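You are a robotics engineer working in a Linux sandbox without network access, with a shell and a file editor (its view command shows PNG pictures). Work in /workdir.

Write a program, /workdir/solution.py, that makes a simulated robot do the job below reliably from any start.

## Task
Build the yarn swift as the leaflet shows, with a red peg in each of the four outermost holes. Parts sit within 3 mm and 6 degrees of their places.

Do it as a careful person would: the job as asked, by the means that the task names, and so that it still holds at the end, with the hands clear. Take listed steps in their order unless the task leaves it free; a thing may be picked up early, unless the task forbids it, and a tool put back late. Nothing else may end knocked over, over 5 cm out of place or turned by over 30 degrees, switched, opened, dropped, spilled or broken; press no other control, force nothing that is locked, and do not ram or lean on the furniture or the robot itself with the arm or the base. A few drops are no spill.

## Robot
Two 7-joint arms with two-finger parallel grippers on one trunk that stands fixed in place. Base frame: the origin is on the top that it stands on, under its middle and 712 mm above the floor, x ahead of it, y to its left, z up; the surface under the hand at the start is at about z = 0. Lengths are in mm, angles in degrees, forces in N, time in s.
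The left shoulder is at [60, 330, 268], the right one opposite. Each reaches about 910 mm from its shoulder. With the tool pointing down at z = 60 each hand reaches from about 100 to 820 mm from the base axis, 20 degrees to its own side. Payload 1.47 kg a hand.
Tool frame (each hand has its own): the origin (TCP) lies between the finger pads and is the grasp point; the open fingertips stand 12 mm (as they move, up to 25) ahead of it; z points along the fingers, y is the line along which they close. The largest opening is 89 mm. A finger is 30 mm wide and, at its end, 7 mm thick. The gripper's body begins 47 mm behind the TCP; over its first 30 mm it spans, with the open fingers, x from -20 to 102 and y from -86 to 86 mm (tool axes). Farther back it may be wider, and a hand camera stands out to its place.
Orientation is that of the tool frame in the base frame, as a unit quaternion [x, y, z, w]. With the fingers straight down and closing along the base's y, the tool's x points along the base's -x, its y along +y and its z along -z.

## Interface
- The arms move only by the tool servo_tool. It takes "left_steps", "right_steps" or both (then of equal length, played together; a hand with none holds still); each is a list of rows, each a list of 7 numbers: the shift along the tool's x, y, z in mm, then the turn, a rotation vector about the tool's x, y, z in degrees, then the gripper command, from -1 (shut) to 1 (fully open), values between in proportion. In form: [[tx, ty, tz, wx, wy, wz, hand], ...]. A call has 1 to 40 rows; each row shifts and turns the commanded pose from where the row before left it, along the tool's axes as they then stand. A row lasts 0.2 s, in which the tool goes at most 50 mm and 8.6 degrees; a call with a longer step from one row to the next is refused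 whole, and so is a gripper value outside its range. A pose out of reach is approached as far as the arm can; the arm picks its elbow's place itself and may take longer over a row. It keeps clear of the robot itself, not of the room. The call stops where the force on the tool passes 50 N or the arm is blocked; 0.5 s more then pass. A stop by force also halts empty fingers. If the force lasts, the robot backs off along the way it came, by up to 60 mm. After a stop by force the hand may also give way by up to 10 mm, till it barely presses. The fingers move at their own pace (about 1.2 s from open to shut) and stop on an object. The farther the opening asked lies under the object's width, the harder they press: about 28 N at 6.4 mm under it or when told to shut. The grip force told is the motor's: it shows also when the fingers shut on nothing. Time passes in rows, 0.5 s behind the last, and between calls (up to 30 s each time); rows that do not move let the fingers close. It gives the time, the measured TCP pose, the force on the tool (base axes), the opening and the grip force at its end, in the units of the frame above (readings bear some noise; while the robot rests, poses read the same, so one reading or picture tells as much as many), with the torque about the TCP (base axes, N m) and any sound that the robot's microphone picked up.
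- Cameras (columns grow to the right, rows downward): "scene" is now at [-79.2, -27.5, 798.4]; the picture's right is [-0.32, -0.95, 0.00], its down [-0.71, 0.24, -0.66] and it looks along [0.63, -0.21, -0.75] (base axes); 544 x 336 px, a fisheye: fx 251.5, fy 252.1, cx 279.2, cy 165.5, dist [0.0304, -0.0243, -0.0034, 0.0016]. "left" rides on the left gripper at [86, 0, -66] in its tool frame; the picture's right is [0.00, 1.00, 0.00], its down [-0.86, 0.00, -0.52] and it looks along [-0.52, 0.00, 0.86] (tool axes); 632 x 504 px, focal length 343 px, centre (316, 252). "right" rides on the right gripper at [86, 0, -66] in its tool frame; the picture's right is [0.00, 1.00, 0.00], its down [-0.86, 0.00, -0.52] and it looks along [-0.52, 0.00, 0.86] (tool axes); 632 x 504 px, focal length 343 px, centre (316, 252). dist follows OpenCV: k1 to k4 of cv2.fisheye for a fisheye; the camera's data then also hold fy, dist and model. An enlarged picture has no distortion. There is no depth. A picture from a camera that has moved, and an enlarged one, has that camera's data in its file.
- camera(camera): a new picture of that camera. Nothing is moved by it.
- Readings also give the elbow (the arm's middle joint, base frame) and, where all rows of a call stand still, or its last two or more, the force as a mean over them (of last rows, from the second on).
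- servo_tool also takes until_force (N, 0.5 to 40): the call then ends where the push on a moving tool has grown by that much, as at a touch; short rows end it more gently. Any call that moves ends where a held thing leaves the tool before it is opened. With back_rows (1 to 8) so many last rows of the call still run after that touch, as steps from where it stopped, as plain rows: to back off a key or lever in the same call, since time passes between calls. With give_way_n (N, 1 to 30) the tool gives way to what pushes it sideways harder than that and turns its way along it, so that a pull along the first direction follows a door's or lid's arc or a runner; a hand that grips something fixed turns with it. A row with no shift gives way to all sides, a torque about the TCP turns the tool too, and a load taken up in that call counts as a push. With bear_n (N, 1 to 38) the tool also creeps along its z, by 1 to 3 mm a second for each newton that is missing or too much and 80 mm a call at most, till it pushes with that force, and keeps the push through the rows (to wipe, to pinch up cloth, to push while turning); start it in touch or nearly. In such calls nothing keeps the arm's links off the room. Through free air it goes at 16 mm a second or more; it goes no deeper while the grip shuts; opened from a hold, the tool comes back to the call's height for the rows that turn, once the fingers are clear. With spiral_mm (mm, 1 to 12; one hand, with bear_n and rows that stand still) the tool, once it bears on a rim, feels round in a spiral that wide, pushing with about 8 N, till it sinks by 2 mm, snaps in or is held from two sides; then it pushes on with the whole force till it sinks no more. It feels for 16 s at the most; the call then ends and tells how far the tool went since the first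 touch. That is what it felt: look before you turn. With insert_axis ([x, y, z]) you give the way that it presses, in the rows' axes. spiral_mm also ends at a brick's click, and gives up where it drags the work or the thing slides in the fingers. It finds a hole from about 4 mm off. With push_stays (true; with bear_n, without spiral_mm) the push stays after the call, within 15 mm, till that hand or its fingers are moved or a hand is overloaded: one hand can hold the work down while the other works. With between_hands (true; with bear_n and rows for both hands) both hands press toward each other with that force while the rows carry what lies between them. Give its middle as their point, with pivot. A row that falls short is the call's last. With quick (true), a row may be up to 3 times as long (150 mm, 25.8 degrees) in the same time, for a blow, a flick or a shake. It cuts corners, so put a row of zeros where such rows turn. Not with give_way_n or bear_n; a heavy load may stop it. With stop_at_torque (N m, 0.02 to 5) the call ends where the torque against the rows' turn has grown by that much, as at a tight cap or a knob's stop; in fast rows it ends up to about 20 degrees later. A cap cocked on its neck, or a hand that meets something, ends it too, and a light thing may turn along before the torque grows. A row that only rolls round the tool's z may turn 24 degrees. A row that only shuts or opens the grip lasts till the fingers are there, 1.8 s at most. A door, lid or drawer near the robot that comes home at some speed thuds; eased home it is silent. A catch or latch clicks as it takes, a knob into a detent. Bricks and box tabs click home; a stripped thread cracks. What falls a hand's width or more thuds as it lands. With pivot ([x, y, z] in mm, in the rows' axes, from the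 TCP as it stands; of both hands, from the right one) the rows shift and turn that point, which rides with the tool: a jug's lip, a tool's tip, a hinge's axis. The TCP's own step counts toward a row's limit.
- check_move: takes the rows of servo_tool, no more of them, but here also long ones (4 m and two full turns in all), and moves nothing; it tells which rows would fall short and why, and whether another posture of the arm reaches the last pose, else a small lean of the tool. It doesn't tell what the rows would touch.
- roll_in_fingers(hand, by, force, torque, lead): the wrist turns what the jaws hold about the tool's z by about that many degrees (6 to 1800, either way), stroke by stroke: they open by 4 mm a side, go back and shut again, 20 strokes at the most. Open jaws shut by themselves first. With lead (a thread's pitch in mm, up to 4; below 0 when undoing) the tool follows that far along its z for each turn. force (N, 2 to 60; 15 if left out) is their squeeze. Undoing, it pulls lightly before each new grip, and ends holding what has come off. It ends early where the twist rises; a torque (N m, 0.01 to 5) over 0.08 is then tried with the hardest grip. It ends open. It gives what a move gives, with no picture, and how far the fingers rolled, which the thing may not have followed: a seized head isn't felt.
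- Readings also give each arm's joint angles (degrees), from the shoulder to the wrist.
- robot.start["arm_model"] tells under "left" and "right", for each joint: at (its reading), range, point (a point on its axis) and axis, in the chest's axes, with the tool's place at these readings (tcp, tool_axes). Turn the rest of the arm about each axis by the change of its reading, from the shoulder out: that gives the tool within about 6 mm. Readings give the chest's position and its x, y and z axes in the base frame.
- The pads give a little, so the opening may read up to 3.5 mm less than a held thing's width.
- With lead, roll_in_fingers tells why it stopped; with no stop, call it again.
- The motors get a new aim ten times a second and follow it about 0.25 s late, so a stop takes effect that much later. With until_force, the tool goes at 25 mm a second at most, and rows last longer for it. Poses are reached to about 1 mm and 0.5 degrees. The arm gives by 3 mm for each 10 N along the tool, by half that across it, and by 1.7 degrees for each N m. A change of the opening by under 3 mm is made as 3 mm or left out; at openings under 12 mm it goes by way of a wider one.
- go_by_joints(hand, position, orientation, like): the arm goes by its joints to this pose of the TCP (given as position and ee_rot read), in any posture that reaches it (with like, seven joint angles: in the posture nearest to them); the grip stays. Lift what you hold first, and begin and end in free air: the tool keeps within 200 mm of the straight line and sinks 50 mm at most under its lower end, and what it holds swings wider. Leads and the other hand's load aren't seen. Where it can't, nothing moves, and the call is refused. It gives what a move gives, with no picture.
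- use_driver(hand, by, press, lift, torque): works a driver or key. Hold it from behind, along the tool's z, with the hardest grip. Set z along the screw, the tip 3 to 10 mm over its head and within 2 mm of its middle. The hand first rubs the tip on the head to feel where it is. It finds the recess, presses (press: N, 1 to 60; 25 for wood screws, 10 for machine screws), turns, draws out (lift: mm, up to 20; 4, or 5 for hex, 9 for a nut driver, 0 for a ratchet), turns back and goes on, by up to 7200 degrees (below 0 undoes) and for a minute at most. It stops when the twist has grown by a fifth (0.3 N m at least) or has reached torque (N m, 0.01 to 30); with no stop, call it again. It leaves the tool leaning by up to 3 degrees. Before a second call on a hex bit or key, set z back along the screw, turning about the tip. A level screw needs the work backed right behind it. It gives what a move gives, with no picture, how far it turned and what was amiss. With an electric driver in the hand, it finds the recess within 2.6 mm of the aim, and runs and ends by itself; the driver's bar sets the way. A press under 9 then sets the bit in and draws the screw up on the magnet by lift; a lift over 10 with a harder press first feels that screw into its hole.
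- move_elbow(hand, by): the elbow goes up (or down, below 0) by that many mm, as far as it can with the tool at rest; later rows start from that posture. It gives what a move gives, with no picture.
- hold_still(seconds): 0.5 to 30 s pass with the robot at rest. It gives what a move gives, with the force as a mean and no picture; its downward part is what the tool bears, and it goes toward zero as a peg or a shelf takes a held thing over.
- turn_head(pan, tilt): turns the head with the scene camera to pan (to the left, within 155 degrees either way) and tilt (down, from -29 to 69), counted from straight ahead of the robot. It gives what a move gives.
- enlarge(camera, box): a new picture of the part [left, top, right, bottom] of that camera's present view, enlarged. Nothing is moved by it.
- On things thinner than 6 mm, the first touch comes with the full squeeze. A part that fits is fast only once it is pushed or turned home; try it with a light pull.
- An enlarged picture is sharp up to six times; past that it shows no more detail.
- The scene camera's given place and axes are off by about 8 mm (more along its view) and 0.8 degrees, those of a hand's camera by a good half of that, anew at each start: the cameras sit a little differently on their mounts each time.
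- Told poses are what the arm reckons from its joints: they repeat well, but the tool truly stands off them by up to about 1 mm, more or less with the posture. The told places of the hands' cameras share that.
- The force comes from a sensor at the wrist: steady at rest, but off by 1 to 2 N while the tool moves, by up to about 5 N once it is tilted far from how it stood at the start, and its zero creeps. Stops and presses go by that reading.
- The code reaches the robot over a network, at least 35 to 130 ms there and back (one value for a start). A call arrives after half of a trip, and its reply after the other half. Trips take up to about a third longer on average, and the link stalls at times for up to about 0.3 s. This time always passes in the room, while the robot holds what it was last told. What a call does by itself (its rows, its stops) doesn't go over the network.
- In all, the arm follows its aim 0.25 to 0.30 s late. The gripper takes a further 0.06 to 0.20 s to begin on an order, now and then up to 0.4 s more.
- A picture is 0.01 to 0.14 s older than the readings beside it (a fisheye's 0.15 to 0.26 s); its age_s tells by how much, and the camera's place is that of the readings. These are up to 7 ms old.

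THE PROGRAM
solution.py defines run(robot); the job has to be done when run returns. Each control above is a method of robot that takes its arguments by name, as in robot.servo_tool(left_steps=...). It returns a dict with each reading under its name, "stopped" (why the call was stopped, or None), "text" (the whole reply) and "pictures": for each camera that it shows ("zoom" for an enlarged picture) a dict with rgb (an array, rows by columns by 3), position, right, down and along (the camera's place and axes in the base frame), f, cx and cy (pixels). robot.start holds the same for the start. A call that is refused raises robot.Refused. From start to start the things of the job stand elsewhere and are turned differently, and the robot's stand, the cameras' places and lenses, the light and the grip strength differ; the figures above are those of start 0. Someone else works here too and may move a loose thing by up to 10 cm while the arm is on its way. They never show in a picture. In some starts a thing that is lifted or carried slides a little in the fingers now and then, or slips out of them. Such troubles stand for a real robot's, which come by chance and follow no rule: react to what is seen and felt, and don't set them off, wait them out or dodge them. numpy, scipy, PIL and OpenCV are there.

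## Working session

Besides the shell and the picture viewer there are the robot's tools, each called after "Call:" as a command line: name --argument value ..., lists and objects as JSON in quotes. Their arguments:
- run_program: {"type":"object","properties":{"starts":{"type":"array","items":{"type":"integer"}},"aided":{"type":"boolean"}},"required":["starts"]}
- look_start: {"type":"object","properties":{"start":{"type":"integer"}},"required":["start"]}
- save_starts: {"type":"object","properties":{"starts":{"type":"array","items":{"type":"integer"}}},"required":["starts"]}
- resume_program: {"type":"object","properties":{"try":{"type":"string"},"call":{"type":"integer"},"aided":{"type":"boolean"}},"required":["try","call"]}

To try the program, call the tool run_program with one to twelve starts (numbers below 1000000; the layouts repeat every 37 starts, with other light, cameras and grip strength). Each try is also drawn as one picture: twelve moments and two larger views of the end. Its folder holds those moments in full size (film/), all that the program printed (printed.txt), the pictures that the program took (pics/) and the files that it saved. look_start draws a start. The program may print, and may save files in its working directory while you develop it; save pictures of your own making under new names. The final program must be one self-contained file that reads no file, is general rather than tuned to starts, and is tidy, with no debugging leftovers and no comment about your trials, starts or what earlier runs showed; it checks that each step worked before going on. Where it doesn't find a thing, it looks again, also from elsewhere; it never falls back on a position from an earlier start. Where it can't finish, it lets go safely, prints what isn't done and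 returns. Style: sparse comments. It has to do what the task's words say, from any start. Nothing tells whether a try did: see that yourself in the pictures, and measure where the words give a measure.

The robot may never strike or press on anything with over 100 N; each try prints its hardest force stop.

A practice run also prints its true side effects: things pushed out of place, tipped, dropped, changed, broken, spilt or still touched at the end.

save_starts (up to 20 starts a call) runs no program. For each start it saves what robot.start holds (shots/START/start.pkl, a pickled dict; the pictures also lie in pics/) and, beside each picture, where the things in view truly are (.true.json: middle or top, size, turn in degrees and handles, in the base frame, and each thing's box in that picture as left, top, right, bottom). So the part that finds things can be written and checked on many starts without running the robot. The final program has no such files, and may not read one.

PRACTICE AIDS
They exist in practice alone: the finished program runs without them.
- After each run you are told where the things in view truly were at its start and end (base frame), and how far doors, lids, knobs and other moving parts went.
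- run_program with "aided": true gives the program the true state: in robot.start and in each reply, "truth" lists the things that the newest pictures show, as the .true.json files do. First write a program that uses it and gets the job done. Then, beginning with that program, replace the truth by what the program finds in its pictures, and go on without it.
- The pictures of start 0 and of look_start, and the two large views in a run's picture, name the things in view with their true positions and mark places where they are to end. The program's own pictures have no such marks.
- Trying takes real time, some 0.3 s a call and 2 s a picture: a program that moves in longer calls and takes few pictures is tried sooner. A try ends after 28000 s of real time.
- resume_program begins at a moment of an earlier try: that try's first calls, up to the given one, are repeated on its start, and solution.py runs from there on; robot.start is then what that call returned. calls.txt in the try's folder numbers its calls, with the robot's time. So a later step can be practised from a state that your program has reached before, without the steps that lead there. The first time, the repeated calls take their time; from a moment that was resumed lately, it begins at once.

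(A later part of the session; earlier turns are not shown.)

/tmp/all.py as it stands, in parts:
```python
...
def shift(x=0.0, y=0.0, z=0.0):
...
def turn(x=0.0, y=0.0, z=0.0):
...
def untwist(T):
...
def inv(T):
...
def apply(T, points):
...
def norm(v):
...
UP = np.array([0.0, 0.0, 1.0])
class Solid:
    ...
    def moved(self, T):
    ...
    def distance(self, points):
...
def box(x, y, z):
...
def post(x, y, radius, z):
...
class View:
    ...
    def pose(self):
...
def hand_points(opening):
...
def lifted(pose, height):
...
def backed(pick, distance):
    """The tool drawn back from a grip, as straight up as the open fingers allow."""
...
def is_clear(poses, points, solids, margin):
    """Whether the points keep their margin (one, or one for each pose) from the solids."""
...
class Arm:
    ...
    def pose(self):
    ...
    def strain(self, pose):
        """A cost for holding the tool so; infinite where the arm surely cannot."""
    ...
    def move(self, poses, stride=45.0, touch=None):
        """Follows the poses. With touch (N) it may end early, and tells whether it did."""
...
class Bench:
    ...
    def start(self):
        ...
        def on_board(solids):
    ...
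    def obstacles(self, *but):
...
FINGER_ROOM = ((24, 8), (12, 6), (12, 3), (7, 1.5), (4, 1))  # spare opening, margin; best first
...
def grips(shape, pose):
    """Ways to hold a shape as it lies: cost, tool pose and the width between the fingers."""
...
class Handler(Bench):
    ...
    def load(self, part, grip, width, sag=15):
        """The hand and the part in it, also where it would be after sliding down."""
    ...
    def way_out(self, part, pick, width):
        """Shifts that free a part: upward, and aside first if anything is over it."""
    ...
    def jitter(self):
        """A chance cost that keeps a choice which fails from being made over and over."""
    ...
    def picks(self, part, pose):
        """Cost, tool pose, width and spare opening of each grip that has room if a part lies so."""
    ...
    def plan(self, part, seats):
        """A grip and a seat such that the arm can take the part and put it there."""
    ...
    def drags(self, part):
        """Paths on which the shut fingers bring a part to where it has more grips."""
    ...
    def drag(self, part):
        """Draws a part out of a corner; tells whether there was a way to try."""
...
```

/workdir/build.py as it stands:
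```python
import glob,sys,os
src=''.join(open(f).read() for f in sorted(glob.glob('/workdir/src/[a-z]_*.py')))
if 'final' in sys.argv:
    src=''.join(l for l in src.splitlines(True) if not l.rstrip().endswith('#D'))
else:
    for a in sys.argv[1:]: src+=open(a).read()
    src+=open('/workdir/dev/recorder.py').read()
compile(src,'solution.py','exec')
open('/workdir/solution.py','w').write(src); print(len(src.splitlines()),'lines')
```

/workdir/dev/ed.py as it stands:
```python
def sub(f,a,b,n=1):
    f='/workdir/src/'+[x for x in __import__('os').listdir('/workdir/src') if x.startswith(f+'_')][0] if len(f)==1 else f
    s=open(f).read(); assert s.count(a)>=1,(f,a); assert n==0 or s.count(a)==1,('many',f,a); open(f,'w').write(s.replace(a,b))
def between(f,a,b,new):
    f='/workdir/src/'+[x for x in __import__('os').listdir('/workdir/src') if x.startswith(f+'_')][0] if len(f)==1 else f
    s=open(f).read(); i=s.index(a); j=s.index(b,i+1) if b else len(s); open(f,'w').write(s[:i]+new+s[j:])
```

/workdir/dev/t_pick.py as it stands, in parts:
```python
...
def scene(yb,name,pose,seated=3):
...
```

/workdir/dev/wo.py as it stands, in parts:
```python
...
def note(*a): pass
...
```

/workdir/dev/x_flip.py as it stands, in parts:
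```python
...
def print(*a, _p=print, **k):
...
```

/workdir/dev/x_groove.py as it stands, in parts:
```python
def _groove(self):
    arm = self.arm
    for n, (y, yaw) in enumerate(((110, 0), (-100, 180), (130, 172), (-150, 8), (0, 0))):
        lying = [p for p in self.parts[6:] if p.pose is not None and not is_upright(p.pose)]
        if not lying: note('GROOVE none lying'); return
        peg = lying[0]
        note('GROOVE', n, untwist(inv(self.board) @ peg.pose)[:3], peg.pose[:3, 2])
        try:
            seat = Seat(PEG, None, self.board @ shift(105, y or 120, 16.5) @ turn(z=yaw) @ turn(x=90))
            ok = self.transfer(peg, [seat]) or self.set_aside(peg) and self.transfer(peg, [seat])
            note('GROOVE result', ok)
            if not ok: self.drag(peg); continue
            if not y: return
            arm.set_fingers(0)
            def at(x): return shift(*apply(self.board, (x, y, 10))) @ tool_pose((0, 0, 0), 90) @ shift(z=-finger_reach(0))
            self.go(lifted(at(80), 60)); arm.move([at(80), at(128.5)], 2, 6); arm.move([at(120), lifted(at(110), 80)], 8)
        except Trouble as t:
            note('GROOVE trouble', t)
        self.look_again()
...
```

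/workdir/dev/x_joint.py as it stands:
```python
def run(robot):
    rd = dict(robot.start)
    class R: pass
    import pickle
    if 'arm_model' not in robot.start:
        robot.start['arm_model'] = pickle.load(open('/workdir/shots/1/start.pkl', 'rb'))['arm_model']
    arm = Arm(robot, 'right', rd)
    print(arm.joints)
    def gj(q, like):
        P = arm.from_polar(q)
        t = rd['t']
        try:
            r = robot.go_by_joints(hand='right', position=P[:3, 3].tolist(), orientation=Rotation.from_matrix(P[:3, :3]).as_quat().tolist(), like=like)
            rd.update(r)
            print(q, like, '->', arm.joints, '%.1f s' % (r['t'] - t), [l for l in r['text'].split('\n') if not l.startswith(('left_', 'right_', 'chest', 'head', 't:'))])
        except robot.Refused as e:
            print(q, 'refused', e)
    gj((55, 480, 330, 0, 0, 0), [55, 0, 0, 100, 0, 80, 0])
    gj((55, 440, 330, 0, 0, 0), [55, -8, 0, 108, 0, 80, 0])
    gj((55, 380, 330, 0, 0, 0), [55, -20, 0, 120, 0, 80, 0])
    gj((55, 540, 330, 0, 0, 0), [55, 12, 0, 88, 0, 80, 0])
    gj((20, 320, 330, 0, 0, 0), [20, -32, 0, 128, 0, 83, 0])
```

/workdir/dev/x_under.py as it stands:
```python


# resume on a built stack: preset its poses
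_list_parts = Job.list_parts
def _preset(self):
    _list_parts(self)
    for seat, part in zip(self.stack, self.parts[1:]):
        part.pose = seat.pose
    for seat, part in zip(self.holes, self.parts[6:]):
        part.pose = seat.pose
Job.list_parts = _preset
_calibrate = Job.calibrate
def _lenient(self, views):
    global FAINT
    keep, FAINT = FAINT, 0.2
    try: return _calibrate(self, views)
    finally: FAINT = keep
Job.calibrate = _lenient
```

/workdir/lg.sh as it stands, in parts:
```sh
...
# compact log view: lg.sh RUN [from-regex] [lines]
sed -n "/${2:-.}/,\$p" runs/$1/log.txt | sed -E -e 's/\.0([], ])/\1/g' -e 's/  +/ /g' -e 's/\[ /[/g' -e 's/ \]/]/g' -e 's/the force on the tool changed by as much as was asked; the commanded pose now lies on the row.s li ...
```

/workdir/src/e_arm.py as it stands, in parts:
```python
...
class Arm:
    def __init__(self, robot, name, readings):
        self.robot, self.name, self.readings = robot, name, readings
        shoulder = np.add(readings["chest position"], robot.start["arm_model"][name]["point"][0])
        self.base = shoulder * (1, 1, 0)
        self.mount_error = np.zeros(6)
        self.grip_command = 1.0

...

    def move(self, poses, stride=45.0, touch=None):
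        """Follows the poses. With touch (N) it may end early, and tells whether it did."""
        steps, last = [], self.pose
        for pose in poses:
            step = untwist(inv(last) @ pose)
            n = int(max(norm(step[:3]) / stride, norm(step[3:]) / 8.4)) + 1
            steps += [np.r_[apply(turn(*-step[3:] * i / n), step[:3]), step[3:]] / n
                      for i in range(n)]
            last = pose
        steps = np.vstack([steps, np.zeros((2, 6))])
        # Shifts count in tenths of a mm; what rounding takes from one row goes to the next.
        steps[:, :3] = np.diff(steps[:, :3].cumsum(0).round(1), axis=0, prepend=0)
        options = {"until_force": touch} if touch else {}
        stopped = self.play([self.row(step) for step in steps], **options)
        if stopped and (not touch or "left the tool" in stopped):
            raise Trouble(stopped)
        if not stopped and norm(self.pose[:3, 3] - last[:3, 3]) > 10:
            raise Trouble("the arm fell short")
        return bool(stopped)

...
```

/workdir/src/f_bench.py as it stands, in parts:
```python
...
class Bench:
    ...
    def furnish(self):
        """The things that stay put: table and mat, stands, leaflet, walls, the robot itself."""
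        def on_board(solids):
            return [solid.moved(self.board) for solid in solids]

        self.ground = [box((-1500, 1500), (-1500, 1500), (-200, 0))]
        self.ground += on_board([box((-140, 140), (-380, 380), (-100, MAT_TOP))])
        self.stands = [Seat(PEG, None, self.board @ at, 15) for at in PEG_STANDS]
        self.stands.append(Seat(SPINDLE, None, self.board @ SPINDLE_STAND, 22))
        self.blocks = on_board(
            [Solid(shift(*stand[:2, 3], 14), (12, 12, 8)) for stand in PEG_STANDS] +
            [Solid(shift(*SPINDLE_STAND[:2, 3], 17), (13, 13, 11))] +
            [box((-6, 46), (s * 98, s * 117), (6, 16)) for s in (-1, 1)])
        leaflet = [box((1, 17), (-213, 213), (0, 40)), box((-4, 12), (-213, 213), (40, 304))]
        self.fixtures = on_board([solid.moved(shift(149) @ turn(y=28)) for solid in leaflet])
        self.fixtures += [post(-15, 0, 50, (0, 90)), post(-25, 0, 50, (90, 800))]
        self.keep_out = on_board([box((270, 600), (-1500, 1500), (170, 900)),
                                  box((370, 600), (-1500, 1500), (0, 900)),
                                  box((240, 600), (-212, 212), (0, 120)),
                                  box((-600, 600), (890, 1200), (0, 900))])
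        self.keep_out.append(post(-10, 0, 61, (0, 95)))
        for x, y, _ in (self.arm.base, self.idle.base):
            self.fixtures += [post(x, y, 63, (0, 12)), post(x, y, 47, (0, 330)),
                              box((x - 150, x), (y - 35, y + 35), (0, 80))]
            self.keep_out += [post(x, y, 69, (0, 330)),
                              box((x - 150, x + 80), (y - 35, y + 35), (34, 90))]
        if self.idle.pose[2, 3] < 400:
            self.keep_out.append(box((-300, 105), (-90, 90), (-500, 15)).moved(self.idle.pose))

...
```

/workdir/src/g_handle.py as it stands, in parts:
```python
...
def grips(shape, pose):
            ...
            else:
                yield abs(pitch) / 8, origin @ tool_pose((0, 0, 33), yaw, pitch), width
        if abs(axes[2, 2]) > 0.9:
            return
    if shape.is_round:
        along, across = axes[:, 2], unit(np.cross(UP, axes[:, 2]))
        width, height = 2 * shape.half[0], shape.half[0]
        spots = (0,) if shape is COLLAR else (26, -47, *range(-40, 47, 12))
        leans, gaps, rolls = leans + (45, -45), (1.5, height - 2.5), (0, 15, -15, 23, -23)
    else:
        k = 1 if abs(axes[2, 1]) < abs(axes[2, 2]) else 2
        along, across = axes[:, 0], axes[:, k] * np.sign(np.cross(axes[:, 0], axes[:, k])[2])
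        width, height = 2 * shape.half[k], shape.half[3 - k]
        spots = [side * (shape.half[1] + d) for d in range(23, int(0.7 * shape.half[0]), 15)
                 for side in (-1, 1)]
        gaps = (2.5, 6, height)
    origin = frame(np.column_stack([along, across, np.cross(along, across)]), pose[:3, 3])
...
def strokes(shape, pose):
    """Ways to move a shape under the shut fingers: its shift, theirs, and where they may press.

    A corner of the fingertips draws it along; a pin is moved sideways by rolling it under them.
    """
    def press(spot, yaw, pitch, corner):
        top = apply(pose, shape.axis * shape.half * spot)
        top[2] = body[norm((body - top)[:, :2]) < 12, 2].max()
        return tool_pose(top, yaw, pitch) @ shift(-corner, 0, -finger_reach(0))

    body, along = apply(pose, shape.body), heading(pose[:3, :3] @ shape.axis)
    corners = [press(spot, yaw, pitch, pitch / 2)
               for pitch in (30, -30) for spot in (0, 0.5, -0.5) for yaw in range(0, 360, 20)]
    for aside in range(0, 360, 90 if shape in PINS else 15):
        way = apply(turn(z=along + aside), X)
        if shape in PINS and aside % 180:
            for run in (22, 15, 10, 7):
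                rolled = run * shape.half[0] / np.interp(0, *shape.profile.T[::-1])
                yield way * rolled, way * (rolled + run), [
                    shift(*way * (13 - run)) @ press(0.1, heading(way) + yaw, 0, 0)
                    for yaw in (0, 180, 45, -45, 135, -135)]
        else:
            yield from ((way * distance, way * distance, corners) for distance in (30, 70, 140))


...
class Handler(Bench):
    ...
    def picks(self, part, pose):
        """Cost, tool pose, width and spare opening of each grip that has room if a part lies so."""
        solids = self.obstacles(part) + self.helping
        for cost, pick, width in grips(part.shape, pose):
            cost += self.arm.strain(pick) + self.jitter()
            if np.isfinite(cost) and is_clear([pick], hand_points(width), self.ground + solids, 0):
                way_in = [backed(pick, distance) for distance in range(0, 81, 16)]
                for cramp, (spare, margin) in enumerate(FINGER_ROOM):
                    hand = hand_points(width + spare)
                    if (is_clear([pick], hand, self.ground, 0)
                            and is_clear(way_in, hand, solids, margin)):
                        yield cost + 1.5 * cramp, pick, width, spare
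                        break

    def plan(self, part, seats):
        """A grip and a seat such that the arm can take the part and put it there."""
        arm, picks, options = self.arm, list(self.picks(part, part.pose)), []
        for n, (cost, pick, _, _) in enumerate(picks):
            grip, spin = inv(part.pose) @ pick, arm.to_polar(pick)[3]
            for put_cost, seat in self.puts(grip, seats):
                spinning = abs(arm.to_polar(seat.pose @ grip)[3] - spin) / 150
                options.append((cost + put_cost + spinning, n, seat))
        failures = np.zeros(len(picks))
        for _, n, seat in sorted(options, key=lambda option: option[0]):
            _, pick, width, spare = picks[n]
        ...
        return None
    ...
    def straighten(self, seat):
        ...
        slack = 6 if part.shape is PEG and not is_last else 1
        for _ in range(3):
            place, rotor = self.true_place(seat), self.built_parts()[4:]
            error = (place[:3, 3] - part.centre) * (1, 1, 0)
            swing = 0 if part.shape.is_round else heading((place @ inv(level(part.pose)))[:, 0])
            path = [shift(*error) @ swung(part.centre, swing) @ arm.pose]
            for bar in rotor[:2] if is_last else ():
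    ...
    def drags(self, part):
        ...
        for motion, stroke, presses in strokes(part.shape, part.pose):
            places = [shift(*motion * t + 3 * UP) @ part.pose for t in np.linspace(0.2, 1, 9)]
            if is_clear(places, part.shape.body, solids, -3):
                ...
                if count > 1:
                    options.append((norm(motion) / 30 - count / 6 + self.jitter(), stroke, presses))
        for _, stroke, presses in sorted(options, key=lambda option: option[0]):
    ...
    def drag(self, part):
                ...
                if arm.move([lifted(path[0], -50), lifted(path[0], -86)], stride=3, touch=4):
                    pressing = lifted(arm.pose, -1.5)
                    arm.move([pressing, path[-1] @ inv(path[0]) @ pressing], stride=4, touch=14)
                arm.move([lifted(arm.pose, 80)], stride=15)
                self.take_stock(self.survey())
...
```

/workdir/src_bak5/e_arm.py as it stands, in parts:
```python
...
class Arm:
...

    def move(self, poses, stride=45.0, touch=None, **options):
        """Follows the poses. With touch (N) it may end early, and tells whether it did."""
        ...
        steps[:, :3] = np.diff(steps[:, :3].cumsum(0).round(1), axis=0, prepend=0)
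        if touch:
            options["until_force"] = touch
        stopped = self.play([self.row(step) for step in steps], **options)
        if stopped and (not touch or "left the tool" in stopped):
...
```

```bash
cd /workdir && grep -E "GROOVE|plan |servo|no way|shut|CRASH|drag" runs/071_start143/log.txt | sed 's/the commanded pose.*got//; s/the force on the tool changed by as much as was asked/touch/' | cut -c1-160
```

```text
[28 913] GROOVE 0 [ 139.3 -112.3   16.6] [0. 1. 0.]
[29 913] plan peg 13.8 0.0 12 [ 0.  0. 30.] [-28.1 381.1  37.3 -64.8   7.4 -13.1] [ 23.8 339.   38.8  66.2   0.3   0.7] z 112
[39 943] shut 9.6 9.9 [ 0.4  0.4 -0.1 -0.   0.2  0.4]
[40 944]    .servo_tool stopped in row 6 (right hand): the held thing left the tool; the commanded pose is now the measured one   [396.3, -509.5, 67.9] [-0.7, -
[40 944] GROOVE trouble stopped in row 6 (right hand): the held thing left the tool; the commanded pose is now the measured one
[56 965] GROOVE 1 [ 140.9 -120.7   16. ] [-0.1  1.   0. ]
[57 965] plan peg 16.4 0.0 4 [-7.5 13.  30. ] [-21.5 365.2  38.  -65.7   7.6 -13. ] [-20.  329.3  39.  -70.    0.3  -1. ] z 68
[67 991] shut 14.8 15.0 [-0.5  0.   0.8 -0.2  0.2  0. ]
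[72 995]    .servo_tool stopped in row 6 (right hand): the held thing left the tool; the commanded pose is now the measured one   [369.0, -443.1, 71.9] [-0.7, -
[72 995] GROOVE trouble stopped in row 6 (right hand): the held thing left the tool; the commanded pose is now the measured one
[88 1015] GROOVE 2 [ 121.2 -103.8   16.7] [-0.  1.  0.]
[89 1015] plan peg 9.3 0.0 24 [ 0.  0. 30.] [-17.1 335.   38.9 107.2   5.5 -14. ] [ 23.5 340.2  38.9  58.5  -2.   -3.2] z 114
[99 1036] shut 21.6 21.953846153846154 [ 0.2  0.9  0.2  0.4  0.  -0. ]
[113 1050]    .servo_tool stopped in row 4 (right hand): touch;    [372.2, -194.0, 41.7] [-0.4, -0.2, 0.2] 21.6
[120 1054] GROOVE result True
[142 1093] GROOVE 3 [147.6 123.3  13.1] [0. 1. 0.]
[142 1093] no plan peg 0 0 0.0
[142 1093] no plan peg 0 0 0.0
[142 1093] GROOVE result False
[142 1093] GROOVE 4 [147.6 123.3  13.1] [0. 1. 0.]
[142 1093] no plan peg 0 0 0.0
[142 1093] no plan peg 0 0 0.0
[142 1093] GROOVE result False
```

```bash
cd /workdir && python - <<'E'
exec(open('dev/ed.py').read())
sub('g','for yaw in (0, 180, 45, -45, 135, -135)]','for yaw in (*range(-50, 51, 10), *range(130, 231, 10))]')
import pickle
print(pickle.load(open('shots/1/start.pkl','rb'))['arm_model']['right']['range'])
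E
cat > /tmp/t.py <<'E'
exec(open('/workdir/dev/t_pick.py').read())
for yb in (-350,-150):
 for y in (-150,-112,-60,60,112,170):
  out=[]
  for x,z in ((410,15.2),(412.7,12.8)):
    P0=shift(x,yb+y,z)@turn(x=89.2)
    j,p=scene(yb,'spindle',P0)
    j.spindle.pose=j.stack[1].pose; j.parts[3].pose=j.stack[2].pose; p=j.parts[6]; p.pose=P0
    D=list(itertools.islice(j.drags(p),2))
    out.append([tuple((d[-1]-d[0])[:2,3].round().astype(int).tolist()) for d in D])
  print(yb,y,out)
E
python /tmp/t.py
```

```text
[[-175.0, 175.0], [-116.0, 118.0], [-175.0, 175.0], [-3.0, 181.0], [-175.0, 175.0], [-95.0, 178.0], [-175.0, 175.0]]
-350 -150 [[(-17, 0), (-25, 0)], [(-17, 0), (-25, 0)]]
-350 -112 [[(-17, 0), (-17, 0)], [(-17, 0)]]
-350 -60 [[(-17, 0), (-17, 0)], [(-17, 0)]]
-350 60 [[(0, 30), (0, 30)], []]
-350 112 [[(-17, 0), (-17, 0)], [(-17, 0)]]
-350 170 [[(-17, 0), (-17, 0)], [(-17, 0)]]
-150 -150 [[(-17, 0), (-25, 0)], [(-17, 0)]]
-150 -112 [[(-17, 0), (-17, 0)], [(-17, 0)]]
-150 -60 [[(-17, 0), (-17, 0)], [(-17, 0)]]
-150 60 [[(0, 30), (0, 30)], []]
-150 112 [[(-17, 0), (-17, 0)], [(-17, 0), (-17, 0)]]
-150 170 [[(-17, 0), (-17, 0)], [(-17, 0), (-17, 0)]]
```

```bash
cd /workdir && python - <<'E'
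exec(open('dev/ed.py').read())
sub('g','yield way * rolled, way','yield way * rolled + 3 * UP, way')
sub('g','shift(*motion * t + 3 * UP) @ part.pose','shift(*motion * t) @ part.pose')
sub('g','''                    options.append((norm(motion) / 30 - count / 6 + self.jitter(), stroke, presses))''','''                    cost = abs(norm(motion) - 30) / 30 - count / 6 + self.jitter()
                    options.append((cost, stroke, presses))''')
E
python build.py dev/x_under.py dev/x_groove.py; wc -l runs/071_start143/calls.txt
```

```text
2129 lines
742 runs/071_start143/calls.txt
```

Call:
resume_program --try "067_start143" --call 600 --aided true

```text
start 143: the program ran to its end; ended at 1278 s after 240 calls; force stops 0; side effects: none; picture: runs/072_start143/film.png
truly, at the start (base frame, mm): swift cross foot middle [397.0, 3.0, 18.0], turned -123.0 degrees; swift spindle middle [255.0, -50.0, 50.0], turned -90.0 degrees; swift collar middle [346.0, -403.0, 17.0], turned 3.0 degrees; plain swift arm middle [150.0, -155.0, 15.0], turned -90.0 degrees; teal swift arm middle [153.0, -607.0, 15.0], turned 71.0 degrees; swift peg middle [255.0, -580.0, 53.0], turned -90.0 degrees; swift peg middle [255.0, -665.0, 53.0], turned -90.0 degrees; swift peg middle [345.0, -580.0, 53.0], turned -90.0 degrees; swift peg middle [345.0, -665.0, 53.0], turned -90.0 degrees; jute pouch middle [635.0, -93.0, 310.0], turned -90.0 degrees; sealed crayon case middle [625.0, 136.0, 422.0], turned -90.0 degrees; twine roll middle [623.0, -333.0, 322.0], turned -90.0 degrees; twine roll middle [623.0, -333.0, 246.0], turned -90.0 degrees; yarn swift leaflet middle [510.0, -350.0, 133.0], turned -90.0 degrees; big clear tub middle [623.0, -397.0, 296.0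], turned -90.0 degrees; twine roll middle [623.0, -397.0, 322.0], turned -90.0 degrees
truly, at the end (base frame, mm): swift cross foot middle [285.0, -350.0, 18.0], turned -180.0 degrees; swift spindle middle [285.0, -350.0, 54.0], turned -147.0 degrees; swift collar middle [285.0, -350.0, 41.0], turned 16.0 degrees; plain swift arm middle [287.0, 66.0, 9.0], turned -180.0 degrees; teal swift arm middle [287.0, -766.0, 9.0], turned 180.0 degrees; swift peg middle [413.0, -495.0, 12.0], turned 0.0 degrees; swift peg middle [345.0, -580.0, 53.0], turned -61.0 degrees; swift peg middle [255.0, -581.0, 53.0], turned -93.0 degrees; paper towel roll middle [590.0, 433.0, 302.0], turned 90.0 degrees; jute pouch middle [635.0, -93.0, 310.0], turned -90.0 degrees; sealed crayon case middle [625.0, 136.0, 422.0], turned -90.0 degrees; left socket flap middle [579.0, 400.0, 4.0], turned to -0.0 degrees (shut 0.0, open 95.0); yarn swift leaflet middle [516.0, -349.0, 133.0], turned -89.0 degrees
truly, parts that move: left socket flap turns from 0 (shut) to 95 (open) degrees: -0 at the start, -0 to -0 on the way, -0 at the end
Not done: plain arm, teal arm, peg, peg, peg, peg.
```

```bash
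cd /workdir && grep -E "GROOVE|plan |servo|no way|shut|CRASH|drag" runs/072_start143/log.txt | sed 's/the commanded pose.*\(got\|one\)//; s/the force on the tool changed by as much as was asked/touch/; s/.servo_tool stopped in//; s/(right hand)//' | cut -c1-120
```

```text
[28 913] GROOVE 0 [ 139.4 -112.3   16.6] [0. 1. 0.]
[29 913] plan peg 13.8 0.0 12 [ 0.  0. 30.] [-28.1 381.2  37.3 -64.7   7.4 -13.1] [ 23.7 340.2  38.8  66.3   1.7   4. ] 
[39 945] shut 9.2 9.9 [ 0.   0.2  1.1 -0.   0.1  0. ]
[61 980] GROOVE result True
[65 990]     row 32 : touch;    [344.6, -240.5, 37.2] [-0.8, -0.1, 0.5] 0.0
[82 1014] GROOVE 1 [142.4 112.8  16.6] [-0. -1.  0.]
[83 1014] plan peg 17.1 0.0 7 [ 0. 15. 30.] [ 14.2 348.9  37.5  75.7  -7.4 -21.8] [-19.8 331.   38.9 -70.2  -1.5   4.2] 
[93 1035] shut 14.8 15.0 [ 1.1 -0.   0.8  0.1 -0.3  0.1]
[98 1044]     row 30 : the held thing left the tool;    [368.5, -419.1, 112.6] [-0.6, 0.1, 0.0] 0.0
[98 1044] GROOVE trouble stopped in row 30 : the held thing left the tool; 
[114 1062] GROOVE 2 [104.3 -70.6  16.9] [-0.4  0.9  0. ]
[115 1062] plan peg 5.5 0.0 24 [ 0.  0. 30.] [-18.5 333.5  39.1 -46.4   0.8   0.8] [  17.   320.3   38.9 -115.    -1.6  
[125 1084] shut 19.6 20.0 [-0.4 -0.2 -0.1 -0.1 -0.2 -0. ]
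[139 1098]     row 5 : touch;    [366.1, -236.4, 38.4] [-0.4, 0.0, 0.3] 19.6
[146 1102] GROOVE result True
[150 1119]     row 36 : touch;    [348.9, -220.8, 34.1] [-0.5, 0.1, 0.3] 0.0
[167 1142] GROOVE 3 [139.4 124.2  16.2] [0.1 1.  0. ]
[168 1142] plan peg 12.4 0.0 12 [ 0.  0. 30.] [  9.8 337.3  37.5  72.5  -4.2 -14.4] [-22.1 328.8  38.8 -59.9  -1.8   3. 
[178 1162] shut 9.6 9.9 [-0.7 -0.1 -0.3  0.1  0.  -0. ]
[199 1184] GROOVE result True
[221 1228] GROOVE 4 [ 147.5 -144.7   13.5] [-0. -1.  0.]
[221 1228] no plan peg 0 0 0.0
[221 1228] no plan peg 0 0 0.0
[221 1228] GROOVE result False
[224 1248] drag peg [ -25.9  388.2  125.6 -154.3    0.     0. ] [-24.7   0.1   0.    0.    0.    0. ]
[225 1255]     row 29 : touch;    [409.8, -500.6, 44.7] [-0.7, -0.1, 0.3] 0.0
```

```bash
cd /workdir && python - <<'E'
exec(open('dev/ed.py').read())
sub('e','def move(self, poses, stride=45.0, touch=None):','def move(self, poses, stride=45.0, touch=None, **options):')
sub('e','''        options = {"until_force": touch} if touch else {}
''','''        if touch:
            options["until_force"] = touch
''')
sub('g','''                    pressing = lifted(arm.pose, -1.5)
                    arm.move([pressing, path[-1] @ inv(path[0]) @ pressing], stride=4, touch=14)
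''','''                    arm.move([arm.pose] * 5 + [path[-1] @ inv(path[0]) @ arm.pose], stride=1.5,
                             bear_n=6, insert_axis=(-arm.pose[2, :3]).tolist())
''')
E
python build.py dev/x_under.py dev/x_groove.py; grep -n "" runs/072_start143/calls.txt | tail -1
```

```text
2130 lines
840:840 1277.6 s camera
```

Call:
resume_program --try "072_start143" --call 840 --aided true

```text
start 143: the program ran to its end; ended at 1312 s after 28 calls; force stops 0; side effects: pen g was pushed out of place; pen g was pushed out of place; picture: runs/073_start143/film.png
truly, at the start (base frame, mm): swift cross foot middle [397.0, 3.0, 18.0], turned -123.0 degrees; swift spindle middle [255.0, -50.0, 50.0], turned -90.0 degrees; swift collar middle [346.0, -403.0, 17.0], turned 3.0 degrees; plain swift arm middle [150.0, -155.0, 15.0], turned -90.0 degrees; teal swift arm middle [153.0, -607.0, 15.0], turned 71.0 degrees; swift peg middle [255.0, -580.0, 53.0], turned -90.0 degrees; swift peg middle [255.0, -665.0, 53.0], turned -90.0 degrees; swift peg middle [345.0, -580.0, 53.0], turned -90.0 degrees; swift peg middle [345.0, -665.0, 53.0], turned -90.0 degrees; jute pouch middle [635.0, -93.0, 310.0], turned -90.0 degrees; sealed crayon case middle [625.0, 136.0, 422.0], turned -90.0 degrees; twine roll middle [623.0, -333.0, 322.0], turned -90.0 degrees; twine roll middle [623.0, -333.0, 246.0], turned -90.0 degrees; yarn swift leaflet middle [510.0, -350.0, 133.0], turned -90.0 degrees; big clear tub middle [623.0, -397.0, 296.0], turned -90.0 degrees; twine roll middle [623.0, -397.0, 322.0], turned -90.0 degrees
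truly, at the end (base frame, mm): swift cross foot middle [285.0, -350.0, 18.0], turned -180.0 degrees; swift spindle middle [285.0, -350.0, 54.0], turned -147.0 degrees; swift collar middle [285.0, -350.0, 41.0], turned 16.0 degrees; plain swift arm middle [287.0, 66.0, 9.0], turned -180.0 degrees; swift peg middle [420.0, -258.0, 11.0], turned 176.0 degrees; swift peg middle [345.0, -580.0, 53.0], turned -59.0 degrees; swift bottom foot middle [285.0, -350.0, 18.0], turned -90.0 degrees; swift project board middle [265.0, -350.0, 14.0], turned -90.0 degrees; paper towel roll middle [590.0, 433.0, 302.0], turned 90.0 degrees; yarn swift leaflet middle [535.0, -368.0, 145.0], turned -100.0 degrees; twine roll middle [627.0, -398.0, 246.0], turned -90.0 degrees; twine roll middle [627.0, -462.0, 246.0], turned -90.0 degrees; big clear tub middle [627.0, -398.0, 296.0], turned -90.0 degrees; twine roll middle [627.0, -334.0, 246.0], turned -90.0 degrees; twine roll middle [627.0, -398.0, 322.0], turned -90.0 degrees; twine roll middle [627.0, -462.0, 322.0], turned -90.0 degrees
truly, parts that move: left socket flap turns from 0 (shut) to 95 (open) degrees: -0 at the start, -0 to -0 on the way, -0 at the end
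Not done: plain arm, teal arm, peg, peg, peg, peg.
```

```bash
cd /workdir && cat > gr.sh <<'E'
grep -E "$2" runs/$1/log.txt | sed 's/the commanded pose.*\(got\|one\)//; s/the force on the tool changed by as much as was asked/touch/; s/.servo_tool stopped in//; s/(right hand)//' | cut -c1-${3:-120}
E
chmod +x gr.sh; ./gr.sh 073_start143 "GROOVE|servo|no way|shut|CRASH|drag"
```

```text
[28 1312] GROOVE 0 [154.6  91.9  11. ] [0. 1. 0.]
[28 1312] GROOVE result False
[28 1312] GROOVE 1 [154.6  91.9  11. ] [0. 1. 0.]
[28 1312] GROOVE result False
[28 1312] GROOVE 2 [154.6  91.9  11. ] [0. 1. 0.]
[28 1312] GROOVE result False
[28 1312] GROOVE 3 [154.6  91.9  11. ] [0. 1. 0.]
[28 1312] GROOVE result False
[28 1312] GROOVE 4 [154.6  91.9  11. ] [0. 1. 0.]
[28 1312] GROOVE result False
```

```bash
cd /workdir; head -8 runs/073_start143/log.txt | cut -c1-200; python - <<'E'
exec(open('dev/common.py').read())
for run,sl in (('072_start143',slice(-14,None)),('073_start143',slice(0,8))):
    for r in load(run)[sl]:
        q=r['readings']; L=[t['centre'] for t in r['truth'] or [] if 'leaflet' in t['name']]
        print(r['id'],q['t'],r['tool'][:3,3].round(),q['right_joint angles'],q['right_elbow'],L)
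E
```

```text
[3 1280] head [ 292. -355.    0.]
[18 1295] mat [ 268. -344.    0.    0.    0.    0.] 0.8309387
[28 1312] cal [ 2.6  2.5 -3.4  0.1  0.4  0.  -3.2 -6.6  0.   0.   0.   0. ] [ 264.8 -350.6    0.     0.     0.     0. ] [0.7 0.8 0.8] [0.7 0.8 0.5] 0.95
[28 1312] board 0.80 [-0.1  0.   0.   0.   0.  -0. ]
[28 1312] locate bottom foot [0, 1, 2, 3] 1 0.91 [ 0.4 -0.3  0.2 -0.1 -0.3  0.1] T [285.0, -350.0, 18.0] -90.0/0 e[ 0.2 -0.9  0.2]
[28 1312] locate cross foot [0, 1, 2, 3] 1 0.87 [ 0.3  0.1  0.3  0.  -0.1  0.2] T [285.0, -350.0, 18.0] -180.0/0 e[ 0.1 -0.4  0.3]
[28 1312] locate spindle [0, 1, 2, 3] 1 0.69 [ 0.3 -0.   0.  -0.   0.5  0. ] T [285.0, -350.0, 54.0] -147.0/0 e[ 0.  -0.6  0. ]
[28 1312] locate collar [0, 1, 2, 3] 1 0.78 [ 0.1 -0.2 -0.2 -0.  -0.1  0. ] T [285.0, -350.0, 41.0] 16.0/0 e[-0.2 -0.8 -0.2]
67 1177.2 [ 365. -454.   43.] [-31.2, -2.0, 9.7, 154.7, -2.2, 30.8, 62.4] [100.1, -344.0, 563.0] [[511.0, -350.0, 133.0]]
68 1177.2 [ 365. -454.   43.] [-31.2, -2.0, 9.7, 154.7, -2.2, 30.8, 62.4] [100.1, -344.0, 563.0] [[511.0, -350.0, 133.0]]
69 1179.1 [ 365. -454.   38.] [-31.2, -1.1, 9.6, 154.9, -2.6, 29.6, 62.7] [104.1, -346.1, 562.1] [[511.0, -350.0, 133.0]]
70 1179.1 [ 365. -454.   38.] [-31.2, -1.1, 9.6, 154.9, -2.6, 29.6, 62.7] [104.1, -346.1, 562.1] [[511.0, -350.0, 133.0]]
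71 1182.4 [ 365. -454.   97.] [-30.2, -11.9, 9.1, 152.8, 0.6, 42.3, 60.2] [56.1, -318.0, 564.8] [[511.0, -350.0, 133.0]]
72 1182.4 [ 365. -454.   97.] [-30.2, -11.9, 9.1, 152.8, 0.6, 42.3, 60.2] [56.1, -318.0, 564.8] [[511.0, -350.0, 133.0]]
73 1218.7 [ 380. -680.  330.] [-27.0, -1.0, -20.4, 101.2, -0.4, 79.8, -47.7] [90.9, -365.9, 562.0] []
74 1221.7 [ 381. -461.  329.] [-17.1, -25.7, -4.0, 124.8, -1.8, 80.8, -20.0] [-17.0, -310.1, 554.8] [[515.0, -349.0, 133.0]]
75 1224.6 [ 379. -240.  331.] [-7.6, -30.6, 17.6, 126.9, 9.0, 82.6, 6.5] [-43.1, -300.0, 546.0] [[515.0, -349.0, 133.0]]
76 1227.6 [379. -20. 330.] [-0.8, -9.2, 41.2, 107.5, 6.2, 79.5, 38.5] [53.1, -295.1, 564.0] [[515.0, -349.0, 133.0]]
77 1268.6 [ 380. -680.  330.] [-38.5, -1.1, -9.0, 101.5, -0.2, 79.5, -47.5] [90.9, -364.9, 562.0] []
78 1271.7 [ 379. -460.  330.] [-31.5, -26.4, 7.3, 125.2, 3.3, 81.0, -25.5] [-8.2, -281.1, 554.1] [[516.0, -349.0, 133.0]]
79 1274.5 [ 379. -240.  330.] [-20.9, -33.3, 27.0, 126.7, 14.5, 83.8, 0.6] [-45.1, -263.9, 539.2] [[516.0, -349.0, 133.0]]
80 1277.5 [380. -21. 331.] [-22.0, -13.9, 58.6, 106.9, 12.5, 80.9, 33.7] [36.0, -271.9, 558.9] [[516.0, -349.0, 133.0]]
0 1286.1 [407. -25. 330.] [4.0, -4.5, 35.7, 104.2, 2.8, 79.2, 39.1] [76.9, -298.0, 563.2] [[535.0, -368.0, 145.0]]
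1 1289.1 [ 407. -245.  331.] [-7.1, -24.9, 16.6, 122.9, 6.8, 81.0, 7.0] [-15.1, -305.9, 555.0] []
2 1291.9 [ 407. -465.  330.] [-16.6, -20.5, -3.7, 120.5, -1.6, 80.2, -19.8] [8.0, -318.0, 561.0] []
3 1294.9 [ 407. -685.  329.] [-26.7, 3.6, -19.8, 96.2, 1.3, 80.4, -46.6] [113.1, -376.1, 557.0] []
4 1300.7 [ 307. -285.  200.] [10.6, -45.0, 0.0, 158.5, -0.3, 66.4, -109.9] [-107.0, -361.1, 512.0] [[535.0, -368.0, 145.0]]
5 1306.9 [ 309. -344.  200.] [-19.5, -46.8, 14.3, 158.4, 11.5, 68.0, -10.8] [-104.0, -258.0, 506.2] [[535.0, -368.0, 145.0]]
6 1312.2 [ 308. -404.  200.] [-54.0, -50.9, 32.4, 156.1, 25.7, 71.8, 86.1] [-34.0, -152.1, 487.0] [[535.0, -368.0, 145.0]]
```

View /workdir/runs/073_start143/film.png

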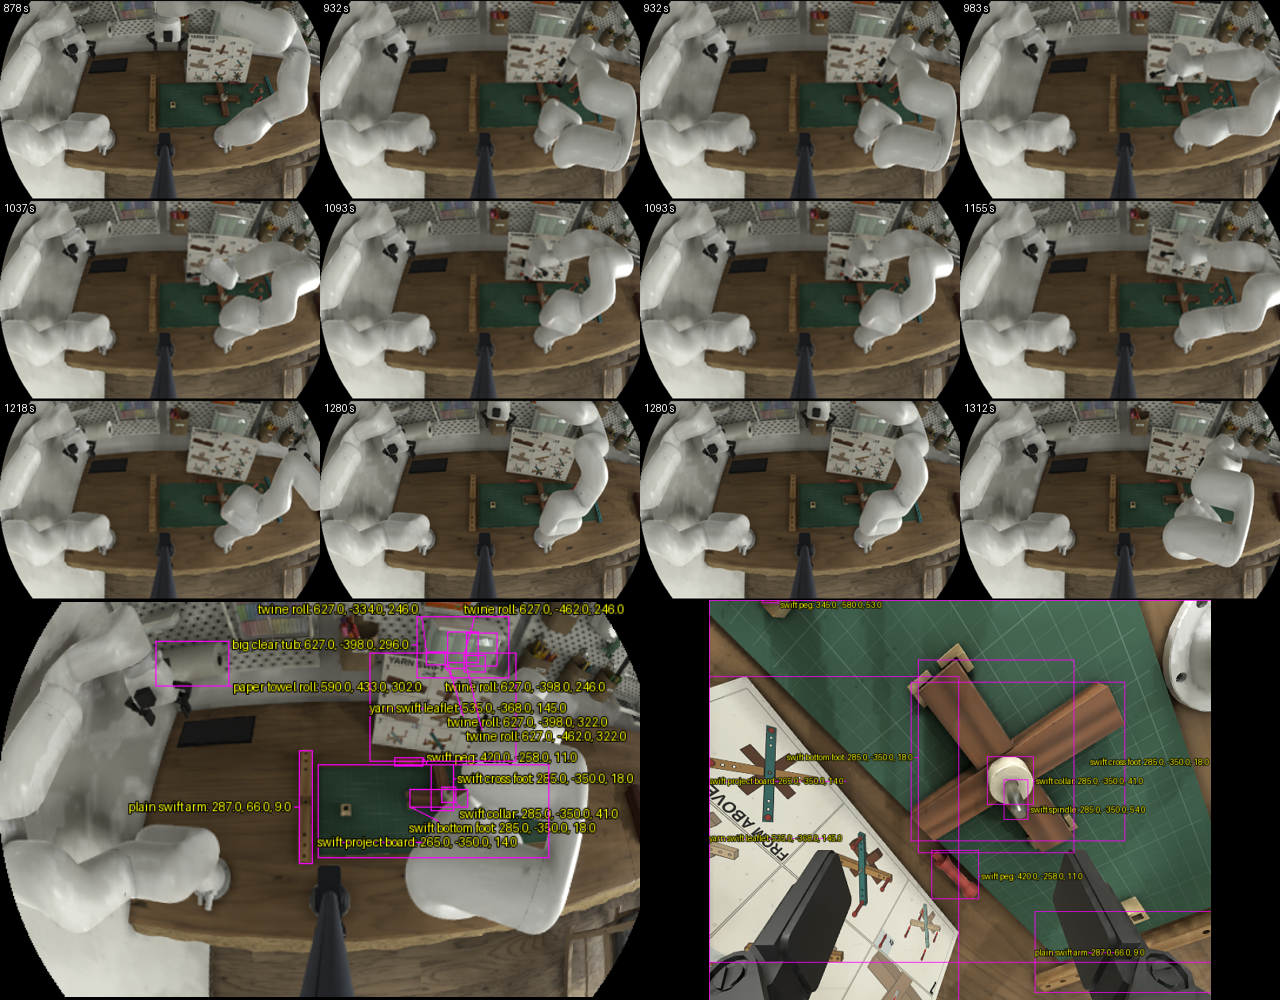

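```bash
cd /workdir; python - <<'E'
s=open('dev/x_groove.py').read()
s=s.replace("""        try:
            seat =""","""        try:
            for _ in range(3):
                if peg.pose is not None and untwist(inv(self.board) @ peg.pose)[0] > 137 and self.drag(peg):
                    note('GROOVE dragged', peg.pose is not None and untwist(inv(self.board) @ peg.pose)[:3])
            seat =""").replace("at(128.5)], 2, 6)","at(128)], 2)")
open('dev/x_groove.py','w').write(s)
E
python build.py dev/x_under.py dev/x_groove.py
```

```text
2133 lines
```

Call:
resume_program --try "067_start143" --call 600 --aided true

```text
start 143: the program ran to its end; ended at 1263 s after 210 calls; force stops 0; side effects: none; picture: runs/074_start143/film.png
truly, at the start (base frame, mm): swift cross foot middle [397.0, 3.0, 18.0], turned -123.0 degrees; swift spindle middle [255.0, -50.0, 50.0], turned -90.0 degrees; swift collar middle [346.0, -403.0, 17.0], turned 3.0 degrees; plain swift arm middle [150.0, -155.0, 15.0], turned -90.0 degrees; teal swift arm middle [153.0, -607.0, 15.0], turned 71.0 degrees; swift peg middle [255.0, -580.0, 53.0], turned -90.0 degrees; swift peg middle [255.0, -665.0, 53.0], turned -90.0 degrees; swift peg middle [345.0, -580.0, 53.0], turned -90.0 degrees; swift peg middle [345.0, -665.0, 53.0], turned -90.0 degrees; jute pouch middle [635.0, -93.0, 310.0], turned -90.0 degrees; sealed crayon case middle [625.0, 136.0, 422.0], turned -90.0 degrees; twine roll middle [623.0, -333.0, 322.0], turned -90.0 degrees; twine roll middle [623.0, -333.0, 246.0], turned -90.0 degrees; yarn swift leaflet middle [510.0, -350.0, 133.0], turned -90.0 degrees; big clear tub middle [623.0, -397.0, 296.0], turned -90.0 degrees; twine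 roll middle [623.0, -397.0, 322.0], turned -90.0 degrees
truly, at the end (base frame, mm): swift cross foot middle [285.0, -350.0, 18.0], turned -180.0 degrees; swift spindle middle [285.0, -350.0, 54.0], turned -147.0 degrees; swift collar middle [285.0, -350.0, 41.0], turned 16.0 degrees; plain swift arm middle [287.0, 66.0, 9.0], turned -180.0 degrees; teal swift arm middle [287.0, -766.0, 9.0], turned 180.0 degrees; swift peg middle [415.0, -226.0, 10.0], turned -178.0 degrees; swift peg middle [255.0, -666.0, 53.0], turned -90.0 degrees; swift peg middle [345.0, -580.0, 53.0], turned -61.0 degrees; swift peg middle [255.0, -581.0, 53.0], turned -93.0 degrees; coloured pencil middle [610.0, -701.0, 308.0], turned -133.0 degrees; coloured pencil middle [610.0, -721.0, 308.0], turned -146.0 degrees; coloured pencil middle [617.0, -671.0, 307.0], turned 117.0 degrees; coloured pencil middle [616.0, -728.0, 307.0], turned -155.0 degrees; paper towel roll middle [590.0, 433.0, 302.0], turned 90.0 degrees; coloured pencil middle [623.0, -714.0, 305.0], turned 143.0 degrees; jute pouch middle [635.0, -692.0, 310.0], turned -90.0 degrees
truly, parts that move: left socket flap turns from 0 (shut) to 95 (open) degrees: -0 at the start, -0 to -0 on the way, -0 at the end
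Not done: plain arm, teal arm, peg, peg, peg, peg.
```

```bash
cd /workdir && ./gr.sh 074_start143 "GROOVE|servo|no way|CRASH|drag"
```

```text
[28 913] GROOVE 0 [ 139.3 -112.4   16.6] [0.1 1.  0. ]
[32 949] drag peg [-21.2 369.2 132.6 121.2 -25.7 -15.6] [ 1.6 30.   0.   0.   0.   0. ]
[33 956]     row 31 : touch;    [405.9, -463.2, 52.2] [-0.3, -0.7, 1.4] 0.0
[48 980] GROOVE dragged [ 141.3 -111.7   16.1]
[51 996] drag peg [-21.  371.  132.1 141.  -18.9 -23.3] [ -1.3 -30.    0.    0.    0.    0. ]
[52 1003]     row 30 : touch;    [406.8, -463.9, 52.0] [-0.6, -1.1, 1.3] 0.0
[67 1028] GROOVE dragged [ 113.6 -117.8   16.7]
[89 1064]     row 5 : touch;    [369.9, -267.1, 33.2] [-1.1, 0.1, 0.9] 21.6
[95 1067] GROOVE trouble the peg isn't where it was put
[110 1085] GROOVE 1 [ 91.9 109.6  17. ] [-0. -1.  0.]
[122 1108]     row 5 : the held thing left the tool;    [357.6, -212.1, 68.3] [-0.5, 0.0, 0.1] 0.0
[122 1108] GROOVE trouble stopped in row 5 : the held thing left the tool; 
[138 1128] GROOVE 2 [ 84.4 113.   16.8] [-0. -1.  0.]
[160 1163]     row 5 : touch;    [368.0, -248.6, 38.7] [-0.4, 0.4, 0.6] 19.6
[167 1168] GROOVE result True
[189 1211] GROOVE 3 [147.2 123.7  13.5] [0. 1. 0.]
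[192 1228] drag peg [ 17.2 365.4 125.6 152.8   0.   -0. ] [-24.7   0.    0.    0.    0.    0. ]
[193 1235]     row 29 : touch;    [409.8, -222.2, 44.8] [-0.5, 0.3, 0.2] 0.0
[194 1240] GROOVE trouble the arm fell short
[210 1263] GROOVE 4 [149.5 124.1  10.4] [0. 1. 0.]
[210 1263] GROOVE result False
```

```bash
cd /workdir; python - <<'E'
exec(open('dev/ed.py').read())
between('f','        leaflet = [box','        self.fixtures += [post(-15','''        leaflet = [box((0, 40), (-213, 213), (-20, 40)), box((-4, 12), (-213, 213), (60, 304))]
        self.fixtures = on_board([solid.moved(shift(149) @ turn(y=28)) for solid in leaflet])
        self.leaflet_edge = self.fixtures[0]
''')
between('g','        solids = self.obstacles(part) + self.helping\n        for cost, pick','    def plan(','''        solids = [s for s in self.obstacles(part) + self.helping if s is not self.leaflet_edge]
        for cost, pick, width in grips(part.shape, pose):
            cost += self.arm.strain(pick) + self.jitter()
            if np.isfinite(cost) and is_clear([pick], hand_points(width), self.ground + solids, 0):
                way_in = [backed(pick, distance) for distance in range(0, 81, 16)]
                for cramp, (spare, margin) in enumerate(FINGER_ROOM):
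                    hand = hand_points(width + spare)
                    # As a last resort, a fingertip may nudge the leaflet back a little.
                    nudge = max(0, margin - self.leaflet_edge.distance(apply(pick, hand)).min())
                    if (nudge <= 12 * (cramp == len(FINGER_ROOM) - 1)
                            and is_clear([pick], hand, self.ground, 0)
                            and is_clear(way_in, hand, solids, margin)):
                        yield cost + 1.5 * cramp + 3 * nudge, pick, width, spare
                        break

''')
sub('g','(0, 15, -15, 23, -23)','(0, 8, -8, 15, -15, 23, -23)')
s=open('dev/x_groove.py').read()
s=s.replace("for _ in range(3):","for _ in range(0):").replace("at(128)], 2)","at(133)], 1)").replace("(0, 0))","(120, 180), (-120, 0), (0, 0))")
open('dev/x_groove.py','w').write(s)
E
cat > /tmp/t.py <<'E'
exec(open('/workdir/dev/t_pick.py').read())
for yb in (-350,):
  for x,z in ((400,16.5),(404,16.5),(410,15.2),(412.4,13.4),(414,12),(415,10.5)):
    j,p=scene(yb,'spindle',shift(x,-462,z)@turn(x=90))
    j.spindle.pose=j.stack[1].pose; p=j.parts[6]; p.pose=shift(x,yb-112,z)@turn(x=89.2)
    P=sorted(j.picks(p,p.pose),key=lambda a:a[0])
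    s=''
    if P:
        c,pick,w,sp=P[0]; hp=apply(pick,hand_points(w+sp)); s='cost %.1f w %.1f spare %d z-axis %s real margin %.1f low %.1f out %s'%(c,w,sp,pick[:3,2],(0.883*(413.7+.532*hp[:,2]-hp[:,0]))[hp[:,2]<260].min(),hp[:,2].min(),bool(j.way_out(p,pick,w)))
    print(yb,x,len(P),s)
E
python /tmp/t.py; python build.py dev/x_under.py dev/x_groove.py
```

```text
-350 400 195 cost 12.4 w 22.0 spare 4 z-axis [ 0.14 -0.01 -0.99] real margin 0.8 low 11.6 out True
-350 404 167 cost 15.2 w 9.9 spare 4 z-axis [ 0.14 -0.01 -0.99] real margin 1.6 low 11.2 out True
-350 410 71 cost 22.7 w 9.9 spare 4 z-axis [ 0.39 -0.01 -0.92] real margin -0.5 low 6.7 out True
-350 412.4 14 cost 34.9 w 9.9 spare 4 z-axis [ 0.26 -0.01 -0.97] real margin -5.3 low 6.5 out True
-350 414 0 
-350 415 0 
2137 lines
```

Call:
resume_program --try "067_start143" --call 600 --aided true

```text
start 143: the program ran to its end; ended at 1052 s after 98 calls; force stops 0; side effects: none; picture: runs/075_start143/film.png
truly, at the start (base frame, mm): swift cross foot middle [397.0, 3.0, 18.0], turned -123.0 degrees; swift spindle middle [255.0, -50.0, 50.0], turned -90.0 degrees; swift collar middle [346.0, -403.0, 17.0], turned 3.0 degrees; plain swift arm middle [150.0, -155.0, 15.0], turned -90.0 degrees; teal swift arm middle [153.0, -607.0, 15.0], turned 71.0 degrees; swift peg middle [255.0, -580.0, 53.0], turned -90.0 degrees; swift peg middle [255.0, -665.0, 53.0], turned -90.0 degrees; swift peg middle [345.0, -580.0, 53.0], turned -90.0 degrees; swift peg middle [345.0, -665.0, 53.0], turned -90.0 degrees; jute pouch middle [635.0, -93.0, 310.0], turned -90.0 degrees; sealed crayon case middle [625.0, 136.0, 422.0], turned -90.0 degrees; twine roll middle [623.0, -333.0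, 322.0], turned -90.0 degrees; twine roll middle [623.0, -333.0, 246.0], turned -90.0 degrees; yarn swift leaflet middle [510.0, -350.0, 133.0], turned -90.0 degrees; big clear tub middle [623.0, -397.0, 296.0], turned -90.0 degrees; twine roll middle [623.0, -397.0, 322.0], turned -90.0 degrees
truly, at the end (base frame, mm): swift cross foot middle [285.0, -350.0, 18.0], turned -180.0 degrees; swift spindle middle [286.0, -350.0, 54.0], turned -147.0 degrees; swift collar middle [285.0, -350.0, 41.0], turned 16.0 degrees; plain swift arm middle [287.0, 66.0, 9.0], turned -180.0 degrees; teal swift arm middle [287.0, -766.0, 9.0], turned 180.0 degrees; swift peg middle [414.0, -237.0, 11.0], turned 2.0 degrees; swift peg middle [255.0, -666.0, 53.0], turned -90.0 degrees; swift peg middle [345.0, -580.0, 53.0], turned -61.0 degrees; swift peg middle [255.0, -581.0, 53.0], turned -93.0 degrees; coloured pencil middle [610.0, -701.0, 308.0], turned -133.0 degrees; coloured pencil middle [610.0, -721.0, 308.0], turned -146.0 degrees; coloured pencil middle [617.0, -671.0, 307.0], turned 117.0 degrees; coloured pencil middle [616.0, -728.0, 307.0], turned -155.0 degrees; paper towel roll middle [590.0, 433.0, 302.0], turned 90.0 degrees; coloured pencil middle [623.0, -714.0, 305.0], turned 143.0 degrees; jute pouch middle [635.0, -692.0, 310.0], turned -90.0 degrees
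truly, parts that move: left socket flap turns from 0 (shut) to 95 (open) degrees: -0 at the start, -0 to -0 on the way, -0 at the end
Not done: plain arm, teal arm, peg, peg, peg, peg.
```

```bash
cd /workdir && ./gr.sh 075_start143 "GROOVE|servo|no way|CRASH|drag|shut|\] plan" 100
```

```text
[36 933] GROOVE 0 [ 139.2 -112.3   16.4] [0. 1. 0.]
[37 933] plan peg 13.6 0.0 7 [ 0.  0. 30.] [-28.  383.5  37.7 -64.9   4.4  -6.8] [ 23.8 338.3  38.8 
[47 958] shut 9.6 9.9 [ 0.2 -0.2  0.2 -0.2 -0.   0.1]
[75 1000] GROOVE result True
[98 1051] GROOVE 1 [149.1 112.8  11.5] [-0.  -1.   0.1]
[98 1051] GROOVE result False
[98 1051] GROOVE 2 [149.1 112.8  11.5] [-0.  -1.   0.1]
[98 1051] GROOVE result False
[98 1051] GROOVE 3 [149.1 112.8  11.5] [-0.  -1.   0.1]
[98 1051] GROOVE result False
[98 1051] GROOVE 4 [149.1 112.8  11.5] [-0.  -1.   0.1]
[98 1051] GROOVE result False
[98 1051] GROOVE 5 [149.1 112.8  11.5] [-0.  -1.   0.1]
[98 1051] GROOVE result False
[98 1051] GROOVE 6 [149.1 112.8  11.5] [-0.  -1.   0.1]
[98 1051] GROOVE result False
```

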